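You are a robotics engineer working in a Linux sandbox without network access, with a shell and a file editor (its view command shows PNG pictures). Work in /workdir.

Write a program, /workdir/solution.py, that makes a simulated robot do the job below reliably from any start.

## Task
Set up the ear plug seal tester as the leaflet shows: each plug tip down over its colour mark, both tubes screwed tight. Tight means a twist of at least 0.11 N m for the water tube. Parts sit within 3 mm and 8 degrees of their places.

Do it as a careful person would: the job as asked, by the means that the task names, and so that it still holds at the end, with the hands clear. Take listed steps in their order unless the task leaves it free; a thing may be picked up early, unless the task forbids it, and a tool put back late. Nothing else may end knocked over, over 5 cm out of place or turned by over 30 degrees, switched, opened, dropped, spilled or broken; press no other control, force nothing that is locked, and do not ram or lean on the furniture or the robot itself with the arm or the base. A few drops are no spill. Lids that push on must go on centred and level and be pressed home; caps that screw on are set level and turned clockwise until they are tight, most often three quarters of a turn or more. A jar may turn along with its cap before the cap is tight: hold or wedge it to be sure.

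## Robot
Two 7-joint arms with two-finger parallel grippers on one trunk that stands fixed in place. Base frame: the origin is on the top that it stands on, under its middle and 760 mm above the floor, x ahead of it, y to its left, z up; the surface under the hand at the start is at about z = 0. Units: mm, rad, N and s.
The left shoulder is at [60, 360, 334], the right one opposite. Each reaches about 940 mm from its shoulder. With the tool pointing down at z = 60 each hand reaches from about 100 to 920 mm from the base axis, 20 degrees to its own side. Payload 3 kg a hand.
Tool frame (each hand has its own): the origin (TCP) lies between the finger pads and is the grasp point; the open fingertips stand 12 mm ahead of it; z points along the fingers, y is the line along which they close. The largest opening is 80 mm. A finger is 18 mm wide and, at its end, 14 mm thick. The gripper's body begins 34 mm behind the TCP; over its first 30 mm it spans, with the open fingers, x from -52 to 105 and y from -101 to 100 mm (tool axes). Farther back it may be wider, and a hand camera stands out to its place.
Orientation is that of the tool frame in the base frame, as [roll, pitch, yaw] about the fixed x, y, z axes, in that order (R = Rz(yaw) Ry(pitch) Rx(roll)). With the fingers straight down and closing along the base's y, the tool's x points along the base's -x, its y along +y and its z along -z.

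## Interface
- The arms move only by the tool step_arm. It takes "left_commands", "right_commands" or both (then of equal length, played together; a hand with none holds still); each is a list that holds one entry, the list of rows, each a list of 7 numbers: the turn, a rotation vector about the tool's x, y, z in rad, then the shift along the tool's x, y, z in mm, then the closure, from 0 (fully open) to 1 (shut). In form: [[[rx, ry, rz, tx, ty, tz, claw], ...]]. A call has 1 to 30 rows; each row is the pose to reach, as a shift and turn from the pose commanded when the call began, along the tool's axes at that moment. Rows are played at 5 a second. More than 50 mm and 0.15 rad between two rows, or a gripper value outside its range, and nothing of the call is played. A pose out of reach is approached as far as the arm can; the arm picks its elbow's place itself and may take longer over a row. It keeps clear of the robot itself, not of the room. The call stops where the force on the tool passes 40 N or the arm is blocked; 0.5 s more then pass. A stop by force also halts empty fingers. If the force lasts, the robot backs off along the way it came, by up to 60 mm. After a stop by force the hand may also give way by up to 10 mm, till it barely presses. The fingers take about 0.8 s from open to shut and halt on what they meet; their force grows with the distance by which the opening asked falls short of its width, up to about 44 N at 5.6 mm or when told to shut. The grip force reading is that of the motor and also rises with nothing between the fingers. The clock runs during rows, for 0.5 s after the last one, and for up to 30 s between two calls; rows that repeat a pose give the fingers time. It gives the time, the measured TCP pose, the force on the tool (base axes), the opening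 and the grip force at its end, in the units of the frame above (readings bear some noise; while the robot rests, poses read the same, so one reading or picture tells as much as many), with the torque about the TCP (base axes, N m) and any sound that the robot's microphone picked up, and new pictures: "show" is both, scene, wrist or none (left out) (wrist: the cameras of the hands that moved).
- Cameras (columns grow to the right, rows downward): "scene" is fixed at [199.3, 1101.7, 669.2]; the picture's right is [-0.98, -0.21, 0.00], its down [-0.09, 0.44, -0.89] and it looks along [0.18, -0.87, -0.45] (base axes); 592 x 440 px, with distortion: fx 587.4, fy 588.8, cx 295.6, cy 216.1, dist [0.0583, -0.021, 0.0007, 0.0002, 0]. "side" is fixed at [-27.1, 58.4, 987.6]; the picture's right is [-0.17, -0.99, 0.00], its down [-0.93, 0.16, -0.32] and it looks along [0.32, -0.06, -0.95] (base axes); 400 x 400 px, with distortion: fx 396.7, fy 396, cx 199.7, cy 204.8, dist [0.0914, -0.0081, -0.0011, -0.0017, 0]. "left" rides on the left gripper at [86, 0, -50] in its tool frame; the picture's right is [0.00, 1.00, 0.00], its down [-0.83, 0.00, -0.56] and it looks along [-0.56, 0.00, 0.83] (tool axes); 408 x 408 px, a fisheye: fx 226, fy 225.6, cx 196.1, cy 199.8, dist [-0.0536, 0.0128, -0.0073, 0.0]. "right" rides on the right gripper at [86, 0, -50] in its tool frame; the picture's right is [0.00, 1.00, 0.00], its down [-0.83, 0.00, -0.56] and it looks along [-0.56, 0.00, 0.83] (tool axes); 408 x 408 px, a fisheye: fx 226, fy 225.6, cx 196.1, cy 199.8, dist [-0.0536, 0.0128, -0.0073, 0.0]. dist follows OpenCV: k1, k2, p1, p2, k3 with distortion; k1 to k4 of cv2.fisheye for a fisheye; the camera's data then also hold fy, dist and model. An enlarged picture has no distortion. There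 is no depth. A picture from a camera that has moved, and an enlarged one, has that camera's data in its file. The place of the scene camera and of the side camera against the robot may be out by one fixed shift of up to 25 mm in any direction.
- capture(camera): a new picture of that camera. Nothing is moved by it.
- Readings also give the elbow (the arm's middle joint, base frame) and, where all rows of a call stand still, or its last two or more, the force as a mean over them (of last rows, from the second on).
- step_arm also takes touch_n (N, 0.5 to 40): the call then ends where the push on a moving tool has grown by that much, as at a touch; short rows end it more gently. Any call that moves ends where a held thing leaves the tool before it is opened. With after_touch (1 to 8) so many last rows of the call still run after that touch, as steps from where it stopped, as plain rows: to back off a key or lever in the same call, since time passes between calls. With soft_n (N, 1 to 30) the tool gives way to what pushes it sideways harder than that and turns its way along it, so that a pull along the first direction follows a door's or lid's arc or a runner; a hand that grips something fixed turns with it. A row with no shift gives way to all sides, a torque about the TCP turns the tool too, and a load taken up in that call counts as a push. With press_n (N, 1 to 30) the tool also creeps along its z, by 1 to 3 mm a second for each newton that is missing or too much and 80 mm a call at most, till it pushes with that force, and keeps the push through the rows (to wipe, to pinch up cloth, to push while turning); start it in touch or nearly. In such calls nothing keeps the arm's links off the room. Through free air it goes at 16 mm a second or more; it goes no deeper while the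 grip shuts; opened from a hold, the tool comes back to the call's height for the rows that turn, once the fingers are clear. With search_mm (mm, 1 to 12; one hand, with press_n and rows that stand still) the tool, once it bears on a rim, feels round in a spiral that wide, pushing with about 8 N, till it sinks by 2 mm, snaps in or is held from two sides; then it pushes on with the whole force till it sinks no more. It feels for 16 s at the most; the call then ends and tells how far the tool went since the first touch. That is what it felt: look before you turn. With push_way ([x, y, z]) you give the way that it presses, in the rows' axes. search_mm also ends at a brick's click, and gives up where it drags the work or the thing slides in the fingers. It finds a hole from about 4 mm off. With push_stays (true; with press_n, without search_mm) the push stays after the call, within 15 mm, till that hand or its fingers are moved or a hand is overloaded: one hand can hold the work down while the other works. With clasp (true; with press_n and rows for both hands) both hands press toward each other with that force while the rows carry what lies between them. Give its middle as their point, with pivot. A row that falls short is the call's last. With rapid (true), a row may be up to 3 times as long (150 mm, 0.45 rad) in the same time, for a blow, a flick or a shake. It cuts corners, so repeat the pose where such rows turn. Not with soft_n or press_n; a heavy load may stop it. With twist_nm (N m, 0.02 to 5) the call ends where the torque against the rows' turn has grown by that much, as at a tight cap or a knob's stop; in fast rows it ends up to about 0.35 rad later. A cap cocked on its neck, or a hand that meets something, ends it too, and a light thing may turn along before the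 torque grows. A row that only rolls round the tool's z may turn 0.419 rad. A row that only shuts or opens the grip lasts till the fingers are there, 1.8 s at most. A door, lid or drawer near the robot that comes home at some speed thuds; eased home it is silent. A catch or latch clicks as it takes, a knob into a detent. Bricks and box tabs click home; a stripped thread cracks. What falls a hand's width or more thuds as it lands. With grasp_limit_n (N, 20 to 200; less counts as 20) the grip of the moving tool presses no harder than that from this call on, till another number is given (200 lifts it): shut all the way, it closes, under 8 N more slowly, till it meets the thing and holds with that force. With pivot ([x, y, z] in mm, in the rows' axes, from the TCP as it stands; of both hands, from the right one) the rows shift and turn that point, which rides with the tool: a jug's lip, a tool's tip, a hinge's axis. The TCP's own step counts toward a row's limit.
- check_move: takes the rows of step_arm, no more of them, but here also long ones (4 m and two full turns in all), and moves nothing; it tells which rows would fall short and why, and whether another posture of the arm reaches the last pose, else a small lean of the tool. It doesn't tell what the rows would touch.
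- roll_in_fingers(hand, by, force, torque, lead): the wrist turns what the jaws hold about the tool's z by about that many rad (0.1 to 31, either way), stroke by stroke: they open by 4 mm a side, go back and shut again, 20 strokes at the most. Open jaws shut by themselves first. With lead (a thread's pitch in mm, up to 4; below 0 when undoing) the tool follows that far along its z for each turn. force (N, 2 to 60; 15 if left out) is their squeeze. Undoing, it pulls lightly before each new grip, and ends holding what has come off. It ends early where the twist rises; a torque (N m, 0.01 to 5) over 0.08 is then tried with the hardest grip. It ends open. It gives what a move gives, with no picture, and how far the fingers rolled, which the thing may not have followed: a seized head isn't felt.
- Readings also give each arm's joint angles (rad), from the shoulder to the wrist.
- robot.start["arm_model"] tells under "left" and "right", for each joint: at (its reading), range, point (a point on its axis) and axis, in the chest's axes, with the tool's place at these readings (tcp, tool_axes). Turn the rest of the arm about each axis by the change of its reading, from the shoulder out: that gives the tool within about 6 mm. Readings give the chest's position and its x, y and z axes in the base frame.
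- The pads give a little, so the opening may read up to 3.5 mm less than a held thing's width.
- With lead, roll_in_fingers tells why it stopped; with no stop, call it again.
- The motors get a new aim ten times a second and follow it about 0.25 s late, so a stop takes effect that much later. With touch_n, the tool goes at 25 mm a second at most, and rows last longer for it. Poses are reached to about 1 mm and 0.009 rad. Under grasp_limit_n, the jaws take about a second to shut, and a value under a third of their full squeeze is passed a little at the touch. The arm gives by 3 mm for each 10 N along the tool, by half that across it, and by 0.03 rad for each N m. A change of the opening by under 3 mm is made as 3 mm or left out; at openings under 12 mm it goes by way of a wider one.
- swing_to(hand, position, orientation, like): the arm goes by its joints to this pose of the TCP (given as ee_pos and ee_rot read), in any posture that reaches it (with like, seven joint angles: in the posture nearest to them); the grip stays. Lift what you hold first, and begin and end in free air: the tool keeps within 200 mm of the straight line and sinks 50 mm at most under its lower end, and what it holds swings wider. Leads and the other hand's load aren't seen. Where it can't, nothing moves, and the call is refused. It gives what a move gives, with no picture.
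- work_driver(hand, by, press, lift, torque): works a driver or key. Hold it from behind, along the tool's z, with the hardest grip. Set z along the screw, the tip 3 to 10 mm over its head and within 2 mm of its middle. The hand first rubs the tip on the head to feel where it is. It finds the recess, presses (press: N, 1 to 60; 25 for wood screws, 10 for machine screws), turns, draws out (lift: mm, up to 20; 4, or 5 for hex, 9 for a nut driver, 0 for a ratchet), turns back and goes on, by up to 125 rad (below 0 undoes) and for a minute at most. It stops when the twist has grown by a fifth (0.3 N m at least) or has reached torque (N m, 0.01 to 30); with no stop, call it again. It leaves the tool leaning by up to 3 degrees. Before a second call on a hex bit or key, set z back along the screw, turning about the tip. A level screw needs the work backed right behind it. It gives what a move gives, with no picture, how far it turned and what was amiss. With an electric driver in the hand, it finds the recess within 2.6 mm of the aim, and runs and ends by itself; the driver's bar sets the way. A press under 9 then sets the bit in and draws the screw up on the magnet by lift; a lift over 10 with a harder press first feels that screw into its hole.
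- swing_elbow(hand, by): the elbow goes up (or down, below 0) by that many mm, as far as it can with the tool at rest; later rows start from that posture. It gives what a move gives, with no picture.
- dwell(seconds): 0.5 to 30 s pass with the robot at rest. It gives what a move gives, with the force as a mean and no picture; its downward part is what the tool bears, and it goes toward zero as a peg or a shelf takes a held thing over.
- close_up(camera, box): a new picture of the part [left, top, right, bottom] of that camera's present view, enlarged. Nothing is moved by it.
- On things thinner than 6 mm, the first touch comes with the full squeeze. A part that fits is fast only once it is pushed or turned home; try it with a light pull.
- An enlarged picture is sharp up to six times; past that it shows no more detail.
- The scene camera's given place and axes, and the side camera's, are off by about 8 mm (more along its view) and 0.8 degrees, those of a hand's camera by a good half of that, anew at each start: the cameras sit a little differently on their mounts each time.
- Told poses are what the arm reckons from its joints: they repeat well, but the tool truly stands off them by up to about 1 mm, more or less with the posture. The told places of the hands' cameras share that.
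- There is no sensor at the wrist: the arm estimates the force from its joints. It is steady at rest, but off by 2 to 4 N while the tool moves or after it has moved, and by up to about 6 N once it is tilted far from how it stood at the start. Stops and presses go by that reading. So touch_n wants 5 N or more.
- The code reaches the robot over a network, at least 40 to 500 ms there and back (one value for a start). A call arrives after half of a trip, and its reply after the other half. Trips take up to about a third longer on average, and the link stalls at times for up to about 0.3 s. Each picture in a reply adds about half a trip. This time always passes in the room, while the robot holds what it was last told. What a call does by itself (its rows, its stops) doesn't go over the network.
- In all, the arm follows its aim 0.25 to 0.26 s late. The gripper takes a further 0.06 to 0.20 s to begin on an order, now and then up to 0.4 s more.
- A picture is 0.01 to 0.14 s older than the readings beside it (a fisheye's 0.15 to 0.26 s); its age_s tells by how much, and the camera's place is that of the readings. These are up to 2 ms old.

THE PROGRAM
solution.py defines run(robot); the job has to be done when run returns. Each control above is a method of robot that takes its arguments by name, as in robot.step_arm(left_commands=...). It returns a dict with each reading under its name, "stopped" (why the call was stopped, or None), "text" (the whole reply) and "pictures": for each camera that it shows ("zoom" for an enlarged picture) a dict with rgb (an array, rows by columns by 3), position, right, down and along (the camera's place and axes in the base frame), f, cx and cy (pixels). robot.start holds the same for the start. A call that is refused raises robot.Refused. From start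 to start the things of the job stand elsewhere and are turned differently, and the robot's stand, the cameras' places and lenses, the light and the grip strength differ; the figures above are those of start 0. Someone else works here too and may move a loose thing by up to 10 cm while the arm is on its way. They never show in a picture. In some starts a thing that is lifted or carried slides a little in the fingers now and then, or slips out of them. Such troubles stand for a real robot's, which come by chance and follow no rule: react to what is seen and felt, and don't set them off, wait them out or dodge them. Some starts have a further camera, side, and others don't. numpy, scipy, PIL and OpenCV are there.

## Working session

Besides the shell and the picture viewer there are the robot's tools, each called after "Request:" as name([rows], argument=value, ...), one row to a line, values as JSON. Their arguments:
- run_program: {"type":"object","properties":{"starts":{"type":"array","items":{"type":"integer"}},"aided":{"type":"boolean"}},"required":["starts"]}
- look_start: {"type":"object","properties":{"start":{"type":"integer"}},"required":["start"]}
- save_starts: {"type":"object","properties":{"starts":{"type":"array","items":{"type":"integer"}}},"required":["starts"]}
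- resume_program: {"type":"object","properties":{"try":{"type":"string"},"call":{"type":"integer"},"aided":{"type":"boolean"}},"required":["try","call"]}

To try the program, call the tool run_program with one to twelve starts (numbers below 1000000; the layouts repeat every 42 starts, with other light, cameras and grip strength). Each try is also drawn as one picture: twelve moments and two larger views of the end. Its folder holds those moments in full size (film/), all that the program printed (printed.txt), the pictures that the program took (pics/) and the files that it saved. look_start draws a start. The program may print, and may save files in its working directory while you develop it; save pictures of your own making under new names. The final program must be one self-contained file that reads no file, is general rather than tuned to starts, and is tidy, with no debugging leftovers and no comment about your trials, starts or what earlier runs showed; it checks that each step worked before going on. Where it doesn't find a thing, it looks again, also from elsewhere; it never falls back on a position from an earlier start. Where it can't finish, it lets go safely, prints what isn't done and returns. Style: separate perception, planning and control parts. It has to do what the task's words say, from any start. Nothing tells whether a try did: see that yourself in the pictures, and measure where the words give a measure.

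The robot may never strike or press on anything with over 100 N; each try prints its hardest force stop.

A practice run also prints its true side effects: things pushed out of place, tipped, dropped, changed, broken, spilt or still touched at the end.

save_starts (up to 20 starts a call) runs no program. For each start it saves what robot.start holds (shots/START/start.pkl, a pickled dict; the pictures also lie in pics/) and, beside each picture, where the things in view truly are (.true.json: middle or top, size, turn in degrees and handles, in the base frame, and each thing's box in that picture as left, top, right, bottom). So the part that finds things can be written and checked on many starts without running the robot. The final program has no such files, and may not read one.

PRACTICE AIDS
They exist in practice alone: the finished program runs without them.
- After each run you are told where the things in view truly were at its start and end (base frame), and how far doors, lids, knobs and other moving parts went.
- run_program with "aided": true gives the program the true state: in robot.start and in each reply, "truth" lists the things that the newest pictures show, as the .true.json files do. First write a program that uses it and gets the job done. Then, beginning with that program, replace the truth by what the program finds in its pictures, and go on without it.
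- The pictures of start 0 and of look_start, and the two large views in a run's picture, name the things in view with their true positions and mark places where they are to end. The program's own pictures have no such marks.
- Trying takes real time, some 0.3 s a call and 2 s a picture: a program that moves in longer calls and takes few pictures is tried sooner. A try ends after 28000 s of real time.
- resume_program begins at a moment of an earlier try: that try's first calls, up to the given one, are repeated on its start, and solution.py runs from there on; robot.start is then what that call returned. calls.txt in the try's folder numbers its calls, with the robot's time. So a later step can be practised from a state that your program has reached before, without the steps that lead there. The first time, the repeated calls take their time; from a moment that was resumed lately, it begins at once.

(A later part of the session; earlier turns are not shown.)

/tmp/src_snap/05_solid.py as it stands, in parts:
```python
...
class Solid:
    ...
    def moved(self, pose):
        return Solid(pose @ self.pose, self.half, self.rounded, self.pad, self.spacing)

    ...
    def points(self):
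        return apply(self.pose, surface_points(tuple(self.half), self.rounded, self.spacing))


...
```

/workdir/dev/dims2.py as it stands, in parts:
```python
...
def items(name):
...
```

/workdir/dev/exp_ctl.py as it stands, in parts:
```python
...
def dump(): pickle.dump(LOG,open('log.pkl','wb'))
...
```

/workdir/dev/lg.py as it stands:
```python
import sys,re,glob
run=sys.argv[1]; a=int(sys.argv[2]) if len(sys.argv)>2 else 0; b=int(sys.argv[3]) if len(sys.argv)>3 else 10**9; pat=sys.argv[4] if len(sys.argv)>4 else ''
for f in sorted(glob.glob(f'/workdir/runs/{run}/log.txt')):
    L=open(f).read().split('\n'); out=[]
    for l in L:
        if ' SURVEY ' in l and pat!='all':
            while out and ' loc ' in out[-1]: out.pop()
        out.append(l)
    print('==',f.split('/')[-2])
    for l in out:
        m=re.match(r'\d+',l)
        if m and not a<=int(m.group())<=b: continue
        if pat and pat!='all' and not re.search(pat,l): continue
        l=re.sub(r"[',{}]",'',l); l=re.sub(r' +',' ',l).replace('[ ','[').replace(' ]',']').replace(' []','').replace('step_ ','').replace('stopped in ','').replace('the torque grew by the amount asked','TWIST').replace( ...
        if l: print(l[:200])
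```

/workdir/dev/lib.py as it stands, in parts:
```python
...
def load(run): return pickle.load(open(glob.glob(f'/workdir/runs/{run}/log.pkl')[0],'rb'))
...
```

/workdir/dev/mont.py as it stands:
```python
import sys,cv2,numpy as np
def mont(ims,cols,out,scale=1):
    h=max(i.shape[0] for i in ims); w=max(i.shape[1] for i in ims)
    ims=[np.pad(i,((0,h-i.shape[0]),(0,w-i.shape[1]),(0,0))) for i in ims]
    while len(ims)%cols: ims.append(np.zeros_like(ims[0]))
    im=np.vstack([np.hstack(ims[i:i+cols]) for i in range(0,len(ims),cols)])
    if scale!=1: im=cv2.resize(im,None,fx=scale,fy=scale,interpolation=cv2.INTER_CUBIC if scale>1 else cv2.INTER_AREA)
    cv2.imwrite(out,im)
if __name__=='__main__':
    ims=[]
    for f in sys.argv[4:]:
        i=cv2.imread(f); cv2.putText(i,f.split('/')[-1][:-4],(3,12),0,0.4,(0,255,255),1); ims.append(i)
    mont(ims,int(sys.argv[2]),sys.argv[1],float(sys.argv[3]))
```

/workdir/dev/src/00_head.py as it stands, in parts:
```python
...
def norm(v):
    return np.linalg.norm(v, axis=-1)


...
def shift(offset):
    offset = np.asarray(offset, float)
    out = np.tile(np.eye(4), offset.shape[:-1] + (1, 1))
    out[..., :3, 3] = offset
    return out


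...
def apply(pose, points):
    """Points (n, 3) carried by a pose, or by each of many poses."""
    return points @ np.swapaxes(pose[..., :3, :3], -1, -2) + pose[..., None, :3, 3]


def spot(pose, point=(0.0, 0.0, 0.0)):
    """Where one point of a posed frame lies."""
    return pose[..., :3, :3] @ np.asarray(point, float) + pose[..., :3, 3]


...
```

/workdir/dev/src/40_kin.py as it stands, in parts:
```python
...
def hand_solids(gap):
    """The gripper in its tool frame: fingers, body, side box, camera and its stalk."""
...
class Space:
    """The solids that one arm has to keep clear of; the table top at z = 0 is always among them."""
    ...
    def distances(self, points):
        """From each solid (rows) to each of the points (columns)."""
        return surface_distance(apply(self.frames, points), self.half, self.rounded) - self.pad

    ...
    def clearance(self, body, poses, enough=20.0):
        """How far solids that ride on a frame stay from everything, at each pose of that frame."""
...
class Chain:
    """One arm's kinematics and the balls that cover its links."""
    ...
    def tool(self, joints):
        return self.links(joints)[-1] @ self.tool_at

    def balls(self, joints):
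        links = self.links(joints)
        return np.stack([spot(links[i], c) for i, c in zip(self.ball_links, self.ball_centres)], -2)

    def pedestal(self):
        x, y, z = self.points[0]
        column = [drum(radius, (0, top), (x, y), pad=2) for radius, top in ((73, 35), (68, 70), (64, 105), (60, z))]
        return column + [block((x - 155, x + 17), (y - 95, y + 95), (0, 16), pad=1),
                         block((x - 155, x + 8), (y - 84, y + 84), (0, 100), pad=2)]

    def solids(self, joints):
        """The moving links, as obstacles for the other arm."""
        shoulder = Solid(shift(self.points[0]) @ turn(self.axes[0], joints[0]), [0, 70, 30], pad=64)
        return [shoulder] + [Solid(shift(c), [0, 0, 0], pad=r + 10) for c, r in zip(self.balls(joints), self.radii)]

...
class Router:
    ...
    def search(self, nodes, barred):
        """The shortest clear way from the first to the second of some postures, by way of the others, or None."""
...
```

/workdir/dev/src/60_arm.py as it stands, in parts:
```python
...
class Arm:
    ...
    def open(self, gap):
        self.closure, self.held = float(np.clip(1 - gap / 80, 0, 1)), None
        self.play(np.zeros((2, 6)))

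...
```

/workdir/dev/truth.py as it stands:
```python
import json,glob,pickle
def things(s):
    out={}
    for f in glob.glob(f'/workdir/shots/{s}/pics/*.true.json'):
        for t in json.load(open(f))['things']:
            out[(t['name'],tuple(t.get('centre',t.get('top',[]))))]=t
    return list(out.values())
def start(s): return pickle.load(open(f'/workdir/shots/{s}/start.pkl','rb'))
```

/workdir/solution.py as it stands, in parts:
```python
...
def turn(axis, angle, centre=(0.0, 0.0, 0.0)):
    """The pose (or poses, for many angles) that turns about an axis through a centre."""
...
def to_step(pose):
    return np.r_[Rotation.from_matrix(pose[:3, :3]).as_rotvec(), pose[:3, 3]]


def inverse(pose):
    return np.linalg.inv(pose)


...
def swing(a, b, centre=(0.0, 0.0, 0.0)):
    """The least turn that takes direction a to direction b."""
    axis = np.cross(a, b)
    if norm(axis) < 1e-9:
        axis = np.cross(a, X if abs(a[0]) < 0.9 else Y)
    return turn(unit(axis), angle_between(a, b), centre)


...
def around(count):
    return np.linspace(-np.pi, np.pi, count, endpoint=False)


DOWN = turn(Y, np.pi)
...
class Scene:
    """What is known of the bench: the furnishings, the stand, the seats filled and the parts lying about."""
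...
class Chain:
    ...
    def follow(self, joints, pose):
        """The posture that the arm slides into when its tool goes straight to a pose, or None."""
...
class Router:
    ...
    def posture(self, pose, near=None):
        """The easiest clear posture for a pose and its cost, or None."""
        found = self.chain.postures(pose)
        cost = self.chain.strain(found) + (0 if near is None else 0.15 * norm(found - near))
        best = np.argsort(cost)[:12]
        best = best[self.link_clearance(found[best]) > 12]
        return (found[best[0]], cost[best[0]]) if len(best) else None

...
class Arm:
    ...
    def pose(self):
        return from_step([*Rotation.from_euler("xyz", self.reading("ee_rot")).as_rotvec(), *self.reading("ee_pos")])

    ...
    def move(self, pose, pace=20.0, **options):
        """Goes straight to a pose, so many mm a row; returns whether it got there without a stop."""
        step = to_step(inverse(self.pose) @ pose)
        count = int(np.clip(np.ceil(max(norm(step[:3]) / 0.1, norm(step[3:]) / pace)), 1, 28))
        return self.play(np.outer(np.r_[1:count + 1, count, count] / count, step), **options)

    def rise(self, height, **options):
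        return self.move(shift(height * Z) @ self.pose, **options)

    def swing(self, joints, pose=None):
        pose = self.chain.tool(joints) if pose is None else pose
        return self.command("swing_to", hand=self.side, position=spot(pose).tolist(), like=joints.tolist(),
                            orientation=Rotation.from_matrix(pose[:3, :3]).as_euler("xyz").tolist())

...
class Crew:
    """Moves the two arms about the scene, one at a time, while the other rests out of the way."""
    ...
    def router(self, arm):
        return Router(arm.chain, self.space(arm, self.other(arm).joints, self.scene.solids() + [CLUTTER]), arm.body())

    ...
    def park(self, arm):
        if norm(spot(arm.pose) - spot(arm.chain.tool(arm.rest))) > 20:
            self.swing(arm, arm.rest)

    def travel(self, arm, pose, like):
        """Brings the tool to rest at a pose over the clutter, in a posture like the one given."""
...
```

```bash
cd /workdir/dev; python lg.py '016*' 0 9999 'NOROUTE|REFUSED|QDIFF' | awk '{k=$0; sub(/^[0-9]+ [0-9]+ /,"",k); k=substr(k,1,30); if(!(k in s)){s[k]=1; print}}' | cut -c1-170; python lg.py 016_start85 520 9999 'twist' | grep -v "out of reach" | head -8
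```

```text
== 016_start100
339 495 REFUSED left [1.1 0.1 -0.07 2.54 0.02 0.5 1.01] [1.26 0.61 0.01 1.66 -0.01 0.87 -0.56] [-0.09 -0.88 -0.02 2.16 -0.01 1.86 -0.1]
340 498 REFUSED left [1.07 0.27 0.08 2.08 -0.04 0.79 0.25] [1.26 0.61 0.01 1.66 -0.01 0.87 -0.56] [-0.09 -0.88 -0.02 2.16 -0.01 1.86 -0.1]
341 499 REFUSED left [1.26 0.37 -0.06 1.84 0.02 0.94 -0.18] [1.26 0.61 0.01 1.66 -0.01 0.87 -0.56] [-0.09 -0.88 -0.02 2.16 -0.01 1.86 -0.1]
342 500 REFUSED left [1.25 0.42 -0.01 1.71 0.0 1.0 -0.37] [1.26 0.61 0.01 1.66 -0.01 0.87 -0.56] [-0.09 -0.88 -0.02 2.16 -0.01 1.86 -0.1]
474 662 NOROUTE [0.95 0.05 0.08 2.53 -0.01 0.56 -0.0] [1.28 0.31 -0.12 2.14 0.06 0.69 1.65] [82.7 72.7] [-7.3 14.]
== 016_start84
134 165 REFUSED right [1.38 0.41 -0.08 1.95 0.05 0.78 1.54] [1.36 0.5 -0.05 1.95 0.04 0.69 1.54] [-0.09 -0.88 -0.02 2.16 -0.01 1.86 -0.1]
135 166 REFUSED right [1.26 0.32 -0.21 2.0 -0.06 1.14 1.55] [1.36 0.5 -0.05 1.95 0.04 0.69 1.54] [-0.09 -0.88 -0.02 2.16 -0.01 1.86 -0.1]
136 168 REFUSED right [1.31 0.34 -0.13 1.95 -0.03 1.02 1.55] [1.36 0.5 -0.05 1.95 0.04 0.69 1.54] [-0.09 -0.88 -0.02 2.16 -0.01 1.86 -0.1]
137 169 REFUSED right [1.36 0.2 -0.19 1.81 -0.03 1.29 1.54] [1.36 0.5 -0.05 1.95 0.04 0.69 1.54] [-0.09 -0.88 -0.02 2.16 -0.01 1.86 -0.1]
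325 445 REFUSED left [-0.09 -0.88 -0.02 2.16 -0.02 1.86 -0.1] [1.31 0.54 0.02 1.91 -0.02 0.69 1.08] [-0.09 -0.88 -0.01 2.16 -0.01 1.86 -0.11]
326 447 REFUSED left [0.63 -0.5 -0.01 2.1 -0.0 1.54 0.49] [1.31 0.54 0.02 1.91 -0.02 0.69 1.08] [-0.09 -0.88 -0.01 2.16 -0.01 1.86 -0.11]
327 448 REFUSED left [0.71 -0.47 -0.07 1.94 -0.03 1.66 0.52] [1.31 0.54 0.02 1.91 -0.02 0.69 1.08] [-0.09 -0.88 -0.01 2.16 -0.01 1.86 -0.11]
328 450 REFUSED left [0.94 -0.5 0.04 2.1 0.01 1.55 0.79] [1.31 0.54 0.02 1.91 -0.02 0.69 1.08] [-0.09 -0.88 -0.01 2.16 -0.01 1.86 -0.11]
== 016_start85
507 716 NOROUTE [0.94 0.05 0.09 2.54 -0.01 0.56 -0.01] [1.28 0.31 -0.12 2.14 0.06 0.69 1.65] [82.5 72.4] [-7.9 14.]
620 867 NOROUTE [1.01 0.05 0.02 2.53 0.0 0.56 -0.28] [1.19 0.31 -0.03 2.14 0.02 0.69 0.63] [82.7 76.5] [-7.1 14.]
759 1100 REFUSED left [2.53 0.88 -1.46 2.44 1.15 0.99 2.08] [2.34 1.31 -2.23 1.95 1.03 2.04 1.99] [-0.08 -0.88 -0.02 2.16 -0.02 1.86 -0.1]
== 016_start87
236 338 REFUSED left [-0.08 -0.88 -0.02 2.16 -0.02 1.86 -0.1] [1.2 0.65 0.19 1.73 0.03 0.8 -1.83] [-0.09 -0.88 -0.02 2.17 -0.01 1.86 -0.1]
237 341 REFUSED left [0.64 -0.5 0.01 2.09 0.0 1.55 -0.97] [1.2 0.65 0.19 1.73 0.03 0.8 -1.83] [-0.09 -0.88 -0.02 2.16 -0.01 1.86 -0.1]
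238 342 REFUSED left [0.77 -0.46 -0.09 1.93 -0.04 1.67 -0.92] [1.2 0.65 0.19 1.73 0.03 0.8 -1.83] [-0.08 -0.88 -0.02 2.16 -0.01 1.86 -0.1]
239 345 REFUSED left [0.95 0.08 0.09 1.72 -0.01 1.35 -1.37] [1.2 0.65 0.19 1.73 0.03 0.8 -1.83] [-0.09 -0.88 -0.02 2.16 -0.01 1.86 -0.1]
== 016_start89
410 648 NOROUTE [0.87 0.04 0.16 2.53 -0.02 0.57 0.26] [1.28 0.31 -0.12 2.14 0.06 0.69 1.65] [84.2 73.3] [-7.4 14.]
524 804 NOROUTE [0.92 0.05 0.11 2.53 -0.02 0.57 -0.0] [1.19 0.31 -0.03 2.14 0.01 0.69 0.63] [83.7 77.5] [-7.7 14.]
663 1021 REFUSED left [2.57 0.88 -1.48 2.45 1.15 1.0 2.07] [2.38 1.29 -2.23 1.96 1.01 2.03 1.99] [-0.08 -0.88 -0.02 2.16 -0.01 1.86 -0.1]
664 1026 REFUSED left [2.57 0.88 -1.47 2.45 1.15 1.0 2.07] [2.38 1.29 -2.23 1.96 1.01 2.03 1.99] [-0.08 -0.88 -0.02 2.16 -0.01 1.86 -0.1]
== 016_start94
== 016_start96
646 906 NOROUTE [0.66 0.04 0.37 2.53 -0.03 0.56 -1.3] [1.09 0.31 0.07 2.14 -0.03 0.69 -2.48] [85.8 81.9] [-7.3 14.]
== 016_start97
256 340 REFUSED left [1.11 0.09 0.01 2.61 -0.01 0.45 0.35] [1.3 0.61 0.01 1.79 -0.01 0.74 -1.83] [-0.09 -0.88 -0.02 2.16 -0.01 1.86 -0.1]
257 342 REFUSED left [1.21 0.25 0.01 2.19 -0.0 0.7 -0.75] [1.3 0.61 0.01 1.79 -0.01 0.74 -1.83] [-0.09 -0.88 -0.02 2.16 -0.01 1.86 -0.1]
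258 344 REFUSED left [1.15 0.35 0.11 1.97 -0.05 0.83 -1.27] [1.3 0.61 0.01 1.79 -0.01 0.74 -1.83] [-0.09 -0.88 -0.02 2.16 -0.01 1.86 -0.1]
259 345 REFUSED left [1.21 0.4 0.08 1.86 -0.04 0.88 -1.54] [1.3 0.61 0.01 1.79 -0.01 0.74 -1.83] [-0.09 -0.88 -0.02 2.16 -0.01 1.86 -0.1]
300 379 REFUSED left [0.6 -0.5 0.0 2.1 0.0 1.54 -1.6] [1.24 0.61 0.07 1.79 -0.06 0.74 -3.11] [-0.09 -0.88 -0.02 2.16 -0.02 1.86 -0.1]
301 380 REFUSED left [0.48 -0.46 0.09 1.94 0.04 1.67 -1.65] [1.24 0.61 0.07 1.79 -0.06 0.74 -3.11] [-0.09 -0.88 -0.02 2.16 -0.02 1.86 -0.1]
302 382 REFUSED left [0.7 0.06 0.25 1.76 -0.02 1.33 -2.37] [1.24 0.61 0.07 1.79 -0.06 0.74 -3.11] [-0.09 -0.88 -0.02 2.16 -0.02 1.86 -0.1]
342 415 REFUSED left [0.58 -0.5 0.02 2.1 0.01 1.54 -0.06] [1.32 0.61 -0.02 1.79 0.01 0.74 -0.01] [-0.08 -0.88 -0.02 2.16 -0.01 1.86 -0.1]
343 416 REFUSED left [0.44 -0.47 0.12 1.94 0.05 1.66 -0.1] [1.32 0.61 -0.02 1.79 0.01 0.74 -0.01] [-0.08 -0.88 -0.02 2.16 -0.01 1.86 -0.1]
344 418 REFUSED left [0.43 -0.41 0.12 1.76 0.05 1.79 -0.1] [1.32 0.61 -0.02 1.79 0.01 0.74 -0.01] [-0.08 -0.88 -0.02 2.16 -0.01 1.86 -0.1]
367 446 REFUSED left [0.68 -0.13 -0.06 1.85 -0.09 1.43 -0.92] [1.16 0.62 0.16 1.79 -0.14 0.75 -1.75] [-0.08 -0.88 -0.02 2.16 -0.02 1.86 -0.1]
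368 448 REFUSED left [1.08 0.21 -0.12 1.74 -0.07 1.2 -1.37] [1.16 0.62 0.16 1.79 -0.14 0.75 -1.75] [-0.08 -0.88 -0.02 2.16 -0.02 1.86 -0.1]
369 449 REFUSED left [1.04 0.36 0.1 1.71 -0.13 1.08 -1.55] [1.16 0.62 0.16 1.79 -0.14 0.75 -1.75] [-0.08 -0.88 -0.02 2.16 -0.02 1.86 -0.1]
410 488 REFUSED left [0.6 -0.5 0.01 2.1 0.0 1.54 -1.6] [1.24 0.61 0.07 1.79 -0.06 0.74 -3.11] [-0.08 -0.88 -0.02 2.16 -0.01 1.86 -0.1]
411 489 REFUSED left [0.47 -0.47 0.09 1.94 0.04 1.66 -1.64] [1.24 0.61 0.07 1.79 -0.06 0.74 -3.11] [-0.08 -0.88 -0.02 2.16 -0.01 1.86 -0.1]
412 492 REFUSED left [0.7 0.06 0.24 1.76 -0.02 1.33 -2.37] [1.24 0.61 0.07 1.79 -0.06 0.74 -3.11] [-0.08 -0.88 -0.02 2.16 -0.01 1.86 -0.1]
452 530 REFUSED left [0.58 -0.5 0.01 2.1 0.01 1.54 -0.06] [1.32 0.61 -0.01 1.79 0.01 0.74 -0.01] [-0.09 -0.88 -0.02 2.16 -0.02 1.86 -0.1]
453 532 REFUSED left [0.44 -0.46 0.12 1.94 0.05 1.67 -0.1] [1.32 0.61 -0.01 1.79 0.01 0.74 -0.01] [-0.09 -0.88 -0.02 2.16 -0.02 1.86 -0.1]
454 533 REFUSED left [0.44 -0.41 0.12 1.75 0.05 1.79 -0.1] [1.32 0.61 -0.01 1.79 0.01 0.74 -0.01] [-0.09 -0.88 -0.02 2.16 -0.02 1.86 -0.1]
== 016_start85
660 926 r twist_nm: 0.2 [296.9 32.9 142.2] [-0.9 1.0 1.9] [-0.08 -0.04 -0.04] 32.5 q7 1.81
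666 942 r twist_nm: 0.2 [297.7 33.9 140.2] [-2.8 1.6 2.1] [0.0 0.16 -0.08] 32.6 q7 1.79
672 956 r twist_nm: 0.2 [296.7 34.2 138.3] [1.2 0.7 1.8] [-0.06 0.04 0.04] 33.0 q7 1.81
678 968 r twist_nm: 0.2 [297.1 34.6 138.5] [-1.1 3.4 1.4] [-0.13 -0.07 0.06] 32.5 q7 -0.44 [row 13: TWIST]
679 972 r twist_nm: 0.2 [297.4 34.6 138.3] [0.4 2.0 0.9] [-0.18 0.07 -0.04] 32.5 q7 -0.27 [row 9: TWIST]
714 1032 l twist_nm: 0.2 [296.9 -34.7 142.1] [0.8 0.0 -1.1] [-0.3 0.1 -0.03] 33.4 q7 -1.15
720 1046 l twist_nm: 0.2 [297.7 -34.8 141.4] [0.3 0.3 -0.6] [-0.36 0.12 0.1] 32.5 q7 0.61 [row 18: TWIST]
```

```bash
cd /workdir/dev; for r in 96 97 84 87; do grep -B3 -m1 "cup is no longer" ../runs/016_start$r/log.txt | cut -c1-110; done; echo; python lg.py 016_start96 | grep -B7 -E "SETBACK the (hand touched|tester is not)" | head -18 | cut -c1-140; python lg.py 016_start100 0 150 | cut -c1-140 | tail -n +4 | head -40
```

```text
100 108 PLAN right drip cup final lean -0 [ 0.  0. 34.] open 54 cost 0.3/0.7 cpu 2
104 120 loc drip cup [278.2 202.9  28.5] t0 r0.54 | err [-0.8 -0.1 -0.5] t0 #66
106 124 loc drip cup [269.9 199.6  33. ] t38 r0.14 | err [-20.1  67.6   4. ] t0 #67
106 124 SETBACK the drip cup is no longer where it was
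93 114 PLAN right drip cup final lean -0 [ 0.  0. 34.] open 54 cost 0.2/0.7 cpu 2
98 123 loc drip cup [267.7 230.4  28.7] t0 r0.58 | err [-0.3  0.4 -0.3] t0 #47
100 126 loc drip cup [283.5 230.4  30.2] t103 r0.10 | err [ 43.5 -80.6   1.2] t0 #48
100 126 SETBACK the drip cup is no longer where it was
69 82 loc drip cup [306.8 -33.1  45.1] t160 r0.26 | err [ 116.8 -194.1   20.1] t21 #39
69 82 PLAN left drip cup [304.3 174.8  26.6] lean 140 [ 7.5  0.  10. ] open 54 cost 2.0/13.1 cpu 2
75 94 loc drip cup [296.6 -32.5  42.1] t180 r0.18 | err [ 106.6 -193.5   17.1] t21 #40
75 94 SETBACK the drip cup is no longer where it was
99 140 PLAN left drip cup final lean -0 [ 0.  0. 39.] open 54 cost 0.3/1.0 cpu 0
104 148 loc drip cup [303.6 -27.6  40.9] t159 r0.33 | err [  6.6 -61.6   2.9] t0 #46
106 152 loc drip cup [309.5 -20.8  33.4] t52 r0.25 | err [ 12.5 -54.8  -4.6] t0 #47
106 152 SETBACK the drip cup is no longer where it was

220 266 loc cup [391.5 -151.5 29.2] t0 r0.39 | err [94.5 -185.5 -8.8] t0 #138
222 270 loc cup [393.2 -154.6 27.2] t180 r0.25 | err [96.2 -188.6 -10.8] t0 #139
222 270 PLAN left cup [306.9 170.1 26.6] lean -128 [-7.5 0. 3.] open 54 cost 6.7/19.3 cpu 1
227 279 loc cup [395.1 -165. 30.2] t11 r0.42 | err [98.1 -199. -7.8] t0 #140
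229 283 loc cup [394.6 -158.6 29.] t180 r0.29 | err [97.6 -192.6 -9.] t0 #141
229 283 PLAN left cup [287.6 184.9 26.6] lean -128 [-7.5 0. 10.] open 54 cost 4.9/19.5 cpu 1
232 289 l touch_n: 7 [390.1 -143.0 47.1] [2.9 0.1 4.3] [0.02 0.34 0.05] 54.1 q7 0.55 [row 8: the force on the tool passed its limit at 40 N 
232 289 SETBACK the hand touched something on its way
--
330 401 seat cup [297. -32.4 37.] t1 r0.51 | err [-1. 1.6 -1.] t0 #204
330 401 PLAN right deck final lean 0 [0. 0. 15.2] open 66 cost 1.2/2.4 cpu 0
335 410 loc deck [376.2 323.8 21.7] t8 r0.76 | err [0.2 -0.2 -1.3] t7 #205
337 414 loc deck [376.1 323.9 21.5] t8 r0.68 | err [0.1 -0.1 -1.5] t7 #206
337 414 PLAN right deck final lean 0 [0. 0. 15.2] open 66 cost -0.3/0.9 cpu 0
341 422 r grip: 200 [376.1 324.3 26.9] [0.1 1.8 -1.5] [-0.1 0.08 0.04] 47.4 q7 -3.16
346 432 tester stand [303.8 -0.2 47.] t0 r0.25 | err [9.8 -0.2 -0.] t0 #207 yaw -0.1
346 432 SETBACK the tester is not where it was
--
62 62 SURVEY 9/9 cpu 14
62 62 PLAN right cup final lean -0 [0. 0. 34.] open 54 cost 0.4/1.0 cpu 4
67 83 loc cup [243.7 169.5 28.6] t0 r0.50 | err [-0.3 0.5 -0.4] t0 #37
69 86 loc cup [243.8 169.7 28.5] t0 r0.49 | err [-0.2 0.7 -0.5] t0 #38
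69 86 PLAN right cup final lean -0 [0. 0. 34.] open 54 cost -1.0/-0.4 cpu 0
73 94 r grip: 30 [243.8 170.2 42.3] [0.2 -0.8 0.2] [0.17 0.1 0.14] 35.3 q7 0.01
79 104 tester stand [297.3 -0. 46.9] t0 r0.68 | err [3.3 -0. -0.1] t0 #39 yaw -0.1
80 104 held cup [297. 34.7 118.2] t0 r0.49 | err [1. -0.3 -0.8] t1 #40
83 110 tester stand [297. -0.3 47.] t0 r0.67 | err [3. -0.3 0.] t0 #41 yaw -0.2
84 110 held cup [297.3 33.4 51.9] t0 r0.56 | err [0.3 -0.6 -0.1] t1 #42
86 114 r touch_n: 6 [297.3 33.2 51.1] [-0.2 -0.2 0.0] [-0.1 -0.01 0.24] 35.3 q7 1.74 [row 6: TOUCH]
87 116 r press_n: 6 [297.5 33.3 51.0] [-1.3 -1.7 5.3] [-0.16 0.01 0.27] 35.3 q7 1.74
91 120 tester stand [297. -0.3 47.] t0 r0.66 | err [3. -0.3 0.] t0 #43 yaw -0.1
92 120 seat cup [297.7 33.3 37.1] t0 r0.54 | err [0.7 -1.7 -0.9] t0 #44
92 120 PLAN right cup [311.9 139.9 9.] lean 26 [0. 0. 34.] open 54 cost 0.3/3.7 cpu 14
98 143 loc cup [214.1 345.1 28.7] t0 r0.58 | err [0.1 0.1 -0.3] t0 #45
100 146 loc cup [214.1 345.1 28.7] t180 r0.50 | err [0.1 0.1 -0.3] t0 #46
100 146 PLAN right cup [331.9 139.9 26.6] lean -128 [-7.5 0. 10.] open 54 cost 0.3/12.3 cpu 2
105 154 loc cup [213.8 345.3 28.8] t0 r0.58 | err [-0.2 0.3 -0.2] t0 #47
107 157 loc cup [213.9 345.3 28.7] t0 r0.55 | err [-0.1 0.3 -0.3] t0 #48
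107 157 PLAN right cup [311.9 139.9 9.] lean 26 [0. 0. 34.] open 54 cost 0.2/3.6 cpu 2
112 166 loc cup [214. 345.3 28.8] t0 r0.56 | err [0. 0.3 -0.2] t0 #49
114 169 loc cup [214. 345.2 28.8] t0 r0.52 | err [0. 0.2 -0.2] t0 #50
114 169 PLAN right cup [311.9 139.9 9.] lean 26 [0. 0. 34.] open 54 cost -0.9/2.5 cpu 2
117 176 r touch_n: 7 [222.7 340.5 62.8] [-0.3 0.3 0.0] [0.03 -0.05 0.17] 54.2 q7 1.52 ["right hand out of reach approached as far as the arm
117 176 SETBACK the arm fell short
122 183 tester stand [296.8 0. 46.9] t0 r0.70 | err [2.8 0. -0.1] t0 #51 yaw 0.0
123 183 seat cup [296.2 -34.3 38.7] t1 r0.27 | err [-0.8 -69.3 0.7] t0 #52
```

```bash
cd /workdir/dev; export OMP_NUM_THREADS=1; grep -h "out of reach" ../runs/016*/log.txt | sed 's/.*(row [0-9]*: //' | cut -c1-50 | sort | uniq -c; python - <<'E'
from lib import *
from truth import *
st=start(1)
ch={h:Chain(st['arm_model'][h],shift(st['chest position'])) for h in('left','right')}
R=[]
for f in glob.glob('../runs/01[56]*/sw.pkl'):
    for side,q0,q1,o,got in pickle.load(open(f,'rb')):
        c=ch[side]; oc=ch['left' if side=='right' else 'right']; T=c.tool(q1)
        d=norm((spot(T)-oc.points[0])[:2])
        if d<260 or got is None:
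            hand=Space(oc.pedestal()).clearance(hand_solids(50),shift([0*Z])@T,300.)[0]
            pts=np.concatenate([apply(T,s.points()) for s in hand_solids(50)])
            b=c.balls(q1); lk=(Space(oc.solids(o)+oc.pedestal()).distances(b).min(0)-c.radii)
            R.append((got is None,round(d),round(T[2,3]),round(norm((pts-oc.points[0])[:,:2]).min()),round(lk.min()),int(lk.argmin()),side[0],round(q1[0],2)))
for r in sorted(set(R),key=lambda r:r[1]): print(r)
E
```

```text
     45 joint 2, 7 at its end (1 is at the sho']
      2 joint 7 at its end (1 is at the should']
      1 the arm would meet the robot's body; "]
    257 the arm would meet the robot's body; s"]
(True, 133, 111, 83, 19, 7, 'l', np.float64(1.2))
(False, 169, 115, 101, 34, 10, 'r', np.float64(1.07))
(False, 171, 124, 104, 28, 10, 'r', np.float64(0.94))
(True, 187, 111, 105, 35, 12, 'l', np.float64(1.31))
(False, 187, 111, 133, 35, 12, 'l', np.float64(1.18))
(False, 188, 121, 116, 25, 10, 'r', np.float64(0.62))
(False, 191, 118, 164, 127, 10, 'r', np.float64(0.83))
(True, 193, 111, 88, 51, 7, 'l', np.float64(1.32))
(True, 193, 111, 89, 51, 7, 'l', np.float64(1.32))
(True, 193, 111, 138, 51, 11, 'l', np.float64(1.3))
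(True, 193, 111, 138, 52, 11, 'l', np.float64(1.16))
(True, 193, 111, 88, 51, 11, 'l', np.float64(1.24))
(True, 193, 111, 89, 52, 11, 'l', np.float64(1.24))
(True, 193, 111, 89, 51, 11, 'l', np.float64(1.24))
(False, 194, 121, 109, 18, 10, 'r', np.float64(0.85))
(False, 195, 121, 109, 18, 10, 'r', np.float64(0.85))
(False, 200, 110, 127, 36, 11, 'l', np.float64(1.27))
(False, 203, 121, 118, 20, 10, 'r', np.float64(1.25))
(False, 203, 121, 117, 23, 10, 'r', np.float64(1.2))
(True, 203, 121, 101, 13, 10, 'r', np.float64(1.36))
(False, 203, 171, 101, 13, 10, 'r', np.float64(1.39))
(False, 211, 121, 146, 42, 12, 'r', np.float64(1.27))
(False, 212, 205, 156, 64, 13, 'l', np.float64(1.24))
(True, 214, 155, 123, 66, 7, 'l', np.float64(1.26))
(False, 216, 110, 160, 45, 11, 'l', np.float64(1.2))
(False, 216, 111, 113, 77, 7, 'l', np.float64(1.13))
(False, 219, 111, 124, 56, 12, 'l', np.float64(1.24))
(False, 221, 216, 138, 74, 10, 'r', np.float64(1.18))
(False, 224, 121, 149, 18, 10, 'r', np.float64(1.28))
(False, 227, 121, 123, 23, 10, 'r', np.float64(1.19))
(False, 228, 120, 130, 16, 11, 'r', np.float64(0.56))
(False, 230, 141, 161, 58, 10, 'r', np.float64(1.14))
(False, 231, 290, 105, 89, 13, 'l', np.float64(1.25))
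(False, 231, 118, 192, 151, 9, 'r', np.float64(1.0))
(False, 231, 290, 106, 89, 13, 'l', np.float64(1.25))
(False, 232, 290, 106, 89, 13, 'l', np.float64(1.25))
(False, 232, 290, 106, 60, 10, 'r', np.float64(1.24))
(False, 232, 290, 106, 59, 10, 'r', np.float64(1.25))
(False, 233, 197, 179, 77, 13, 'l', np.float64(1.23))
(False, 235, 245, 135, 95, 13, 'l', np.float64(1.28))
(False, 238, 118, 123, 28, 11, 'r', np.float64(0.92))
(False, 238, 110, 184, 14, 9, 'r', np.float64(1.23))
(False, 238, 112, 184, 13, 9, 'r', np.float64(1.23))
(False, 239, 117, 123, 31, 11, 'r', np.float64(0.89))
(False, 241, 118, 125, 32, 11, 'r', np.float64(0.97))
(False, 241, 121, 185, 22, 10, 'r', np.float64(1.24))
(False, 244, 121, 141, 25, 10, 'r', np.float64(1.15))
(False, 244, 121, 189, 21, 10, 'r', np.float64(1.25))
(False, 245, 121, 141, 26, 10, 'r', np.float64(1.15))
(False, 246, 159, 134, 59, 12, 'r', np.float64(1.1))
(False, 246, 121, 189, 40, 10, 'r', np.float64(1.24))
(False, 246, 111, 151, 97, 7, 'l', np.float64(1.15))
(False, 246, 129, 156, 72, 12, 'r', np.float64(1.25))
(False, 246, 163, 134, 60, 12, 'r', np.float64(1.15))
(False, 247, 112, 204, 54, 9, 'r', np.float64(1.16))
(False, 248, 111, 145, 100, 7, 'l', np.float64(1.12))
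(False, 248, 121, 156, 85, 12, 'r', np.float64(1.43))
(False, 249, 116, 166, 77, 10, 'r', np.float64(1.09))
(False, 256, 155, 152, 99, 7, 'l', np.float64(1.23))
(False, 258, 231, 154, 110, 13, 'l', np.float64(1.29))
(True, 398, 193, 312, 183, 7, 'l', np.float64(2.61))
(True, 398, 264, 312, 199, 7, 'l', np.float64(2.59))
(True, 398, 263, 312, 199, 7, 'l', np.float64(2.59))
(True, 398, 363, 312, 219, 11, 'l', np.float64(2.51))
(True, 398, 474, 312, 176, 11, 'l', np.float64(2.38))
(True, 398, 473, 312, 175, 11, 'l', np.float64(2.38))
(True, 398, 194, 312, 183, 7, 'l', np.float64(2.61))
(True, 398, 364, 312, 219, 11, 'l', np.float64(2.51))
(True, 403, 192, 314, 184, 7, 'l', np.float64(2.57))
(True, 403, 362, 314, 215, 5, 'l', np.float64(2.47))
(True, 403, 472, 314, 177, 11, 'l', np.float64(2.34))
(True, 403, 262, 314, 200, 7, 'l', np.float64(2.55))
```

```bash
cd /workdir/dev; cat > exp1.py <<'E'


import pickle, time
def run(robot):
    crew = Crew(robot); crew.scene = Scene(shift([297, 0, 9.])); L, R = crew.arms; out = []
    np.set_printoptions(precision=2, suppress=True, linewidth=200)
    for a in crew.arms: a.rise(max(0, 380 - a.pose[2, 3]), pace=40)
    for a in crew.arms: crew.park(a)
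    def check(arm, poses):
        rows = [[*map(float, to_step(inverse(arm.pose) @ p)), arm.closure] for p in poses]
        return robot.check_move(**{arm.side + '_commands': [rows]})
    L.open(24)
    for q in ([1.26, .61, .01, 1.66, -.01, .87, -.56], [1.3, .61, .01, 1.79, -.01, .74, -1.83], [1.2, .65, .19, 1.73, .03, .8, -1.83]):
        q = np.array(q); T = L.chain.tool(q)
        for up in (200, 120, 80, 50, 25, 0):
            P = shift(up * Z) @ T
            try: L.swing(L.chain.follow(q, P), P)
            except Refusal as e: print(up, str(e)[:300]); break
        r = check(L, [T, shift((40 - T[2, 3]) * Z) @ T]); print({k: str(v)[:400] for k, v in r.items()})
        L.move(T); print(spot(T), spot(L.pose), L.joints); L.rise(200)
    L.open(50)
    for sg, ys in ((-1, range(-380, -99, 40)), (1, range(140, 421, 40))):
        for yaw in around(8):
            P = shift([330, 220 * sg, 250]) @ turn(Z, yaw) @ DOWN
            post = crew.router(L).posture(P, L.joints)
            if not post or post[1] > 3: continue
            try: crew.travel(L, P, post[0])
            except Setback as e: print(e); continue
            for y in ys:
                for z, lean in ((40, 0), (110, 0), (25, .6), (25, -.6)):
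                    O = turn(Z, yaw) @ DOWN @ turn(Y, lean)
                    poses = [shift([x, y, z]) @ O for x in range(330, 99, -10)]
                    try: out.append((sg, yaw, y, z, lean, L.joints, np.array(poses), check(L, poses)['text']))
                    except robot.Refused as e: print(str(e)[:100])
    pickle.dump(out, open('chk.pkl', 'wb')); print(len(out))
E
cat src/*.py exp1.py > ../solution.py
```

```text
(no output)
```

Request:
run_program(starts=[1], aided=true)

```text
start 1: the program ran to its end; ended at 136 s after 566 calls; force stops 0; side effects: none; picture: runs/017_start1/film.png
truly, at the start (base frame, mm): tester deck middle [381.0, 230.0, 27.0], turned -90.0 degrees; drip cup middle [302.0, 329.0, 29.0], turned -4.0 degrees; model ear canal middle [499.0, -135.0, 15.0], turned 57.0 degrees; test ear plug middle [200.0, -217.0, 15.0], turned 132.0 degrees; drip cup middle [240.0, 287.0, 29.0], turned 158.0 degrees; model ear canal middle [394.0, -249.0, 24.0], turned 60.0 degrees; test ear plug middle [377.0, -342.0, 24.0], turned -10.0 degrees; water tube middle [332.0, -146.0, 46.0], turned 6.0 degrees; water tube middle [308.0, -297.0, 46.0], turned 110.0 degrees; tester leaflet middle [560.0, 135.0, 133.0], turned -90.0 degrees; usb plug middle [540.0, -426.0, 47.0], turned -154.0 degrees; right key middle [552.0, -481.0, 58.0], slid to -0.0 (shut 0.0, open 1.0); laptop power plug middle [463.0, -468.0, 78.0], turned -154.0 degrees; esc key middle [540.0, -499.0, 64.0], slid to -0.0 (shut 0.0, open 1.0); enter key middle [521.0, -502.0, 71.0], slid to -0.0 (shut 0.0, open 1.0); down key middle [560.0, -498.0, 58.0], slid to -0.0 (shut 0.0, open 1.0)
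truly, at the end (base frame, mm): tester deck middle [381.0, 230.0, 27.0], turned -90.0 degrees; drip cup middle [302.0, 329.0, 29.0], turned -4.0 degrees; model ear canal middle [499.0, -135.0, 15.0], turned 57.0 degrees; test ear plug middle [200.0, -217.0, 15.0], turned 132.0 degrees; drip cup middle [240.0, 287.0, 29.0], turned 158.0 degrees; model ear canal middle [394.0, -249.0, 24.0], turned 60.0 degrees; test ear plug middle [377.0, -342.0, 24.0], turned -10.0 degrees; water tube middle [332.0, -146.0, 46.0], turned 6.0 degrees; water tube middle [308.0, -297.0, 46.0], turned 110.0 degrees; camera swivel arm middle [306.0, -585.0, 383.0], turned to -0.0 degrees (shut -90.0, open 90.0); camera head middle [303.0, -596.0, 386.0], turned to -0.0 degrees (shut -45.0, open 45.0); tester leaflet middle [560.0, 135.0, 133.0], turned -90.0 degrees; tester stand middle [294.0, 0.0, 47.0], turned -90.0 degrees; pocket camera middle [300.0, -601.0, 334.0], turned -112.0 degrees; blue parts board middle [325.0, 0.0, 14.0], turned -90.0 degrees; demonstration ear block middle [265.0, 484.0, 21.0], turned -90.0 degrees
truly, parts that move: right key slides from 0 (shut) to 1 (open) mm: -0 at the start, -0 to -0 on the way, -0 at the end; esc key slides from 0 (shut) to 1 (open) mm: -0 at the start, -0 to -0 on the way, -0 at the end; enter key slides from 0 (shut) to 1 (open) mm: -0 at the start, -0 to -0 on the way, -0 at the end; down key slides from 0 (shut) to 1 (open) mm: -0 at the start, -0 to -0 on the way, -0 at the end; slash key slides from 0 (shut) to 1 (open) mm: -0 at the start, -0 to -0 on the way, -0 at the end; camera swivel arm turns from -90 (shut) to 90 (open) degrees: -0 at the start, -0 to -0 on the way, -0 at the end; camera head turns from -45 (shut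) to 45 (open) degrees: -0 at the start, -0 to -0 on the way, -0 at the end; right mouse button slides from 0 (shut) to 1 (open) mm: -0 at the start, -0 to -0 on the way, -0 at the end
200 swing_to was refused: it found no way there; nothing moved
{'stopped': 'None', 'text': 'every row is in reach', 'every row is in reach': '', 'truth': "[{'name': 'tester deck', 'centre': [381.0, 230.0, 27.0], 'size': [172.0, 48.0, 20.0], 'yaw': -90.0, 'tilt': 0, 'foot_top_z': [17.0, 37.0]}, {'name': 'drip cup', 'centre': [302.0, 329.0, 29.0], 'size': [36.0, 36.0, 40.0], 'yaw': -4.0, 'tilt': 0, 'foot_top_z': [9.0, 49.0]}, {'name': 'model ear canal', 'centre': [499.0, -135.0, 15.0], 'size': [26.0, 26.0, 30.0], 'yaw': 57.0, 'tilt': 0, 'foot_top_z': ", 'pictures': '{}'}
[ 263.88 -292.87  154.89] [ 263.  -292.1  153.4] [ 0.7   0.74  0.69  1.64 -0.56  0.96 -0.25]
80 swing_to was refused: it found no way there; nothing moved
{'stopped': 'None', 'text': 'every row is in reach', 'every row is in reach': '', 'truth': "[{'name': 'tester deck', 'centre': [381.0, 230.0, 27.0], 'size': [172.0, 48.0, 20.0], 'yaw': -90.0, 'tilt': 0, 'foot_top_z': [17.0, 37.0]}, {'name': 'drip cup', 'centre': [302.0, 329.0, 29.0], 'size': [36.0, 36.0, 40.0], 'yaw': -4.0, 'tilt': 0, 'foot_top_z': [9.0, 49.0]}, {'name': 'model ear canal', 'centre': [499.0, -135.0, 15.0], 'size': [26.0, 26.0, 30.0], 'yaw': 57.0, 'tilt': 0, 'foot_top_z': ", 'pictures': '{}'}
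[ 230.13 -274.79  111.47] [ 230.1 -274.7  110.9] [ 0.93  0.66  0.42  1.78 -0.37  0.78 -1.61]
80 swing_to was refused: it found no way there; nothing moved
{'stopped': 'None', 'text': "left hand would fall short: row 2 (row 2: the arm would meet the robot's body; short by 65.0 mm and 0.0 rad; no clear posture reaches the last pose from here; it does with the tool turned by [-0.524, 0.017, 0.07] rad about the base axes)", 'left hand would fall short': "row 2 (row 2: the arm would meet the robot's body; short by 65.0 mm and 0.0 rad; no clear posture reaches the last pose from here; it does with the tool turned by [-0.524, 0.017, 0.07] rad about the base axes)", 'truth': "[{'name': 'tester deck', 'centre': [381.0, 230.0, 27.0], 'size': [172.0, 48.0, 20.0], 'yaw': -90.0, 'tilt': 0, 'foot_top_z': [17.0, 37.0]}, {'name': 'drip cup', 'centre': [302.0, 329.0, 29.0], 'size': [36.0, 36.0, 40.0], 'yaw': -4.0, 'tilt': 0, 'foot_top_z': [9.0, 49.0]}, {'name': 'model ear canal', 'centre': [499.0, -135.0, 15.0], 'size': [26.0, 26.0, 30.0], 'yaw': 57.0, 'tilt': 0, 'foot_top_z': ", 'pictures': '{}'}
[ 176.61 -293.86  112.  ] [ 176.6 -293.8  111.4] [ 0.58  0.95  0.95  1.69 -0.75  0.97 -1.39]
512
```

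```bash
cd /workdir/dev; export OMP_NUM_THREADS=1; cat > t_chk.py <<'E'
from lib import *
from truth import *
import re
st=start(1)
ch={h:Chain(st['arm_model'][h],shift(st['chest position'])) for h in('left','right')}
D=pickle.load(open('../runs/017_start1/chk.pkl','rb'))
R=[]
for sg,yaw,y,z,lean,q,poses,t in D:
    m=re.search(r'short: rows? (\d+).*?\(row (\d+): (.*?); short by ([\d.]+) mm and ([\d.]+)',t)
    k=int(m.group(1))-1 if m else len(poses); R.append((sg,yaw,y,z,lean,k,m.group(3) if m else '',poses,t))
if __name__=='__main__':
    print(collections.Counter((r[0],r[6][:34]) for r in R)); print(R[5][-1])
    for sg in (-1,1):
        ped=Space(ch['left' if sg>0 else 'right'].pedestal())
        for z,lean in ((40,0),(110,0),(25,.6),(25,-.6)):
            print(sg,z,lean)
            for yaw in around(8):
                s=''
                for r in R:
                    if r[0]==sg and r[1]==yaw and r[3]==z and r[4]==lean:
                        k=r[5]; P=r[7][min(k,len(r[7])-1)]
                        c=Space([x.moved(shift(500*Z)) for x in ped.solids]).clearance(hand_solids(50),shift([500*Z])@P,200.)[0]
                        s+=' %3d%s%-3d'%(330-10*k,'b' if 'body' in r[6] else 'j' if 'joint' in r[6] else ' ' if not r[6] else '?',c)
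                print('%5.2f'%yaw,s)
E
python t_chk.py
```

```text
Counter({(-1, "the arm would meet the robot's bod"): 135, (1, "the arm would meet the robot's bod"): 128, (1, 'joint 4 at its end (1 is at the sh'): 78, (-1, ''): 58, (-1, 'the arm would meet the other arm'): 46, (1, ''): 23, (-1, 'the arm is stretched'): 17, (1, 'joint 4, 7 at its end (1 is at the'): 15, (1, 'joint 2, 4 at its end (1 is at the'): 4, (1, 'joint 4, 6, 7 at its end (1 is at '): 1, (1, "the arm can't take that pose from "): 1, (1, 'joint 5 at its end (1 is at the sh'): 1, (1, 'joint 4, 5 at its end (1 is at the'): 1, (1, 'joint 1, 4 at its end (1 is at the'): 1, (1, 'joint 6 at its end (1 is at the sh'): 1, (1, 'joint 3, 4 at its end (1 is at the'): 1, (1, 'joint 7 at its end (1 is at the sh'): 1})
left hand would fall short: row 13, 14, 15, 16, 17, 18, 19, 20, 21, 22, 23, 24 (row 13: the arm would meet the other arm; short by 10.0 mm and 0.0 rad; no clear posture reaches the last pose from here)
-1 40 0
-3.14  210b25  220?35  200b24  180b26  170b24  140b25   90 31   90 70 
-2.36  240?27  210b26  200b24  170b24  130?26   90 42   90 81   90 120
-1.57  260?26  260b26  250b24  220b25  130?29   90 41   90 80   90 119
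-0.79  230b26  240?27  240b20  230b21  210b31  140b13   90 44   90 84 
 0.00  260b23  260b23  250b24  220b30  160b15  130b19   90 31   90 70 
 0.79  270?55  250?43  250?34  240b30  210b28  170b28   90 44  110b84 
 1.57  250b16  250b16  250b24  220b25  160b22  140b28   90 28   90 65 
 2.36  210b26  230b18  240b20  230b21  200b24  150b21   90 44   90 84 
-1 110 0
-3.14  230?52  210?32  170?6   170b23  160b22  130b27   90 52   90 82 
-2.36  230?25  210?34  170?5   160?24  140?41  110?62   90 93   90 128
-1.57  250b23  270?43  260?40  210b27  140?42  110?62   90 91   90 127
-0.79  230?29  230b26  240b28  240?37  200b31  130b29   90 61   90 94 
 0.00  230?-3  230?-3  210?-3  170b19  160b22  130b27   90 52   90 82 
 0.79  270?63  280?75  260?47  240?33  170?3   100?31   90 70  110b108
 1.57  250?23  250b23  240b22  210b27  140?7   100?10   90 49   90 88 
 2.36  230?48  230b26  250?38  230b28  200b31  140b31   90 61   90 94 
-1 25 0.6
-3.14  330b103 290b63  280b53  250b23  240b21  190b18  120b29  130b66 
-2.36  330?62  330?62  290?39  260?45  250b66  220b73  110b25   90 53 
-1.57  330?96  330?91  330?92  250?22  240?22  170b13  130b45   90 77 
-0.79  330?145 330?131 330?125 210b11  200b23  170b27   90 12   90 45 
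 0.00  330?151 330?151 200b33  160b28  140b17  100b16   90 43   90 76 
 0.79  200b14  200b27  200b33  170b31  120b26   90 48   90 86   90 126
 1.57  250b13  250b18  230b19  160b12  130b32   90 46   90 84  110b124
 2.36  280b13  280b13  260b16  240b21  200b23   90 20  110b60  120b100
-1 25 -0.6
-3.14  330?174 330?174 170b22  150b18  140b17  110b21   90 43   90 76 
-2.36  200b14  180b15  160b21  130b25   90 34   90 61   90 95   90 132
-1.57  270b32  250b18  230b19  130b12   90 29   90 69   90 108  90 148
-0.79  260b-5  270b4   270b24  250b29  200b23   90 20  110b60  140b100
 0.00  330b63  300b33  280b23  250b23  210b-3  190b18  200b52  210b87 
 0.79  330?62  330?62  330?74  330b91  330b100 330b117 300b118 270b120
 1.57  330?96  330?91  330?92  250b22  230b13  200b21  130b28   90 33 
 2.36  330?145 330?131 330?125 210b11  200b23  160b21   90 12   90 45 
1 40 0
-3.14   90 31  140b25  200j52  330j159 330j149 330j144 330j144 330j148
-2.36   90 44  150b21  210b31  330j115 330j110 330j113 260j63  270j91 
-1.57   90 29  140b28  160b22  330j113 330j100 330j95  250b16  240b15 
-0.79   90 44  160b21  210b28  330j116 330j113 330j119 230b18  230b10 
 0.00   90 31  140b25  170b24  330j113 330j98  330j92  260b23  250b24 
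 0.79   90 44  150b21  200b24  230b21  240b20  230b18  230b26  240b24 
 1.57   90 80   90 41  130b29  220b25  250b24  250b16  250b16  240b15 
 2.36   90 82   90 42  250b109 330j160 330b144 330b125 330b113 330b110
1 110 0
-3.14  180j89  240j112 270j127 290j131 310j137 330j152 330b152 330b156
-2.36  190j87  240j88  270j84  290j84  310j98  310j102 310j115 310j135
-1.57  190j95  240j106 270j95  290j85  310j88  310j83  310j83  310j88 
-0.79  190j82  240j81  270j78  290j81  310j97  310j104 310j102 310j98 
 0.00  190j95  240j112 270j96  290j83  310j83  310j76  310j76  310j83 
 0.79  190j87  240j88  270j84  290j84  310j98  310j102 310j104 300j87 
 1.57  190j119 240j106 270j95  290j85  310j88  310j83  310j83  310j88 
 2.36  220j153 270b158 300b158 310b149 330b152 330b133 330b121 330b118
1 25 0.6
-3.14   90 30  190b18  220b4   330j103 330j103 330j103 330b103 330b103
-2.36  110b60   90 20  200b23  250b29  330b75  330j62  330j62  330j74 
-1.57   90 84   90 46  120b30  160b13  230b19  260b28  260b23  260b24 
-0.79   90 86   90 48  120b26  170b31  190b24  200b27  200b14  210j7  
 0.00   90 43  110b21  140b17  160b28  200b33  200b23  200b23  190b24 
 0.79   90 13  160b21  200b23  210b11  210b7   190b6   200b27  190b24 
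 1.57  140j45  200j22  230b13  250b22  250b14  250b13  250b18  210j5  
 2.36  330b178 330b150 330b123 330b95  330b74  330b62  330b62  330b74 
1 25 -0.6
-3.14   90 43  110b21  140b17  150b18  160j13  180j27  190j36  190b42 
-2.36  100b13  170b27  200b23  210b11  210b7   200b14  170j6   160j21 
-1.57  130b28  170b13  230b13  250b22  260b24  260b23  250b18  220b12 
-0.79  330?140 270j68  260j36  330j91  330b74  330j62  330b62  330b74 
 0.00  330j140 330b120 240b21  330j86  330j69  330j63  330b63  330j69 
 0.79  110b60   90 20  200b23  240b21  330b75  330j62  330j62  330b74 
 1.57  270b160 190b95  100j30  140b13  230b19  250b18  250b13  250b14 
 2.36   90 95   90 61   90 34  140j33  190b44  200b33  210b22  210b7  
```

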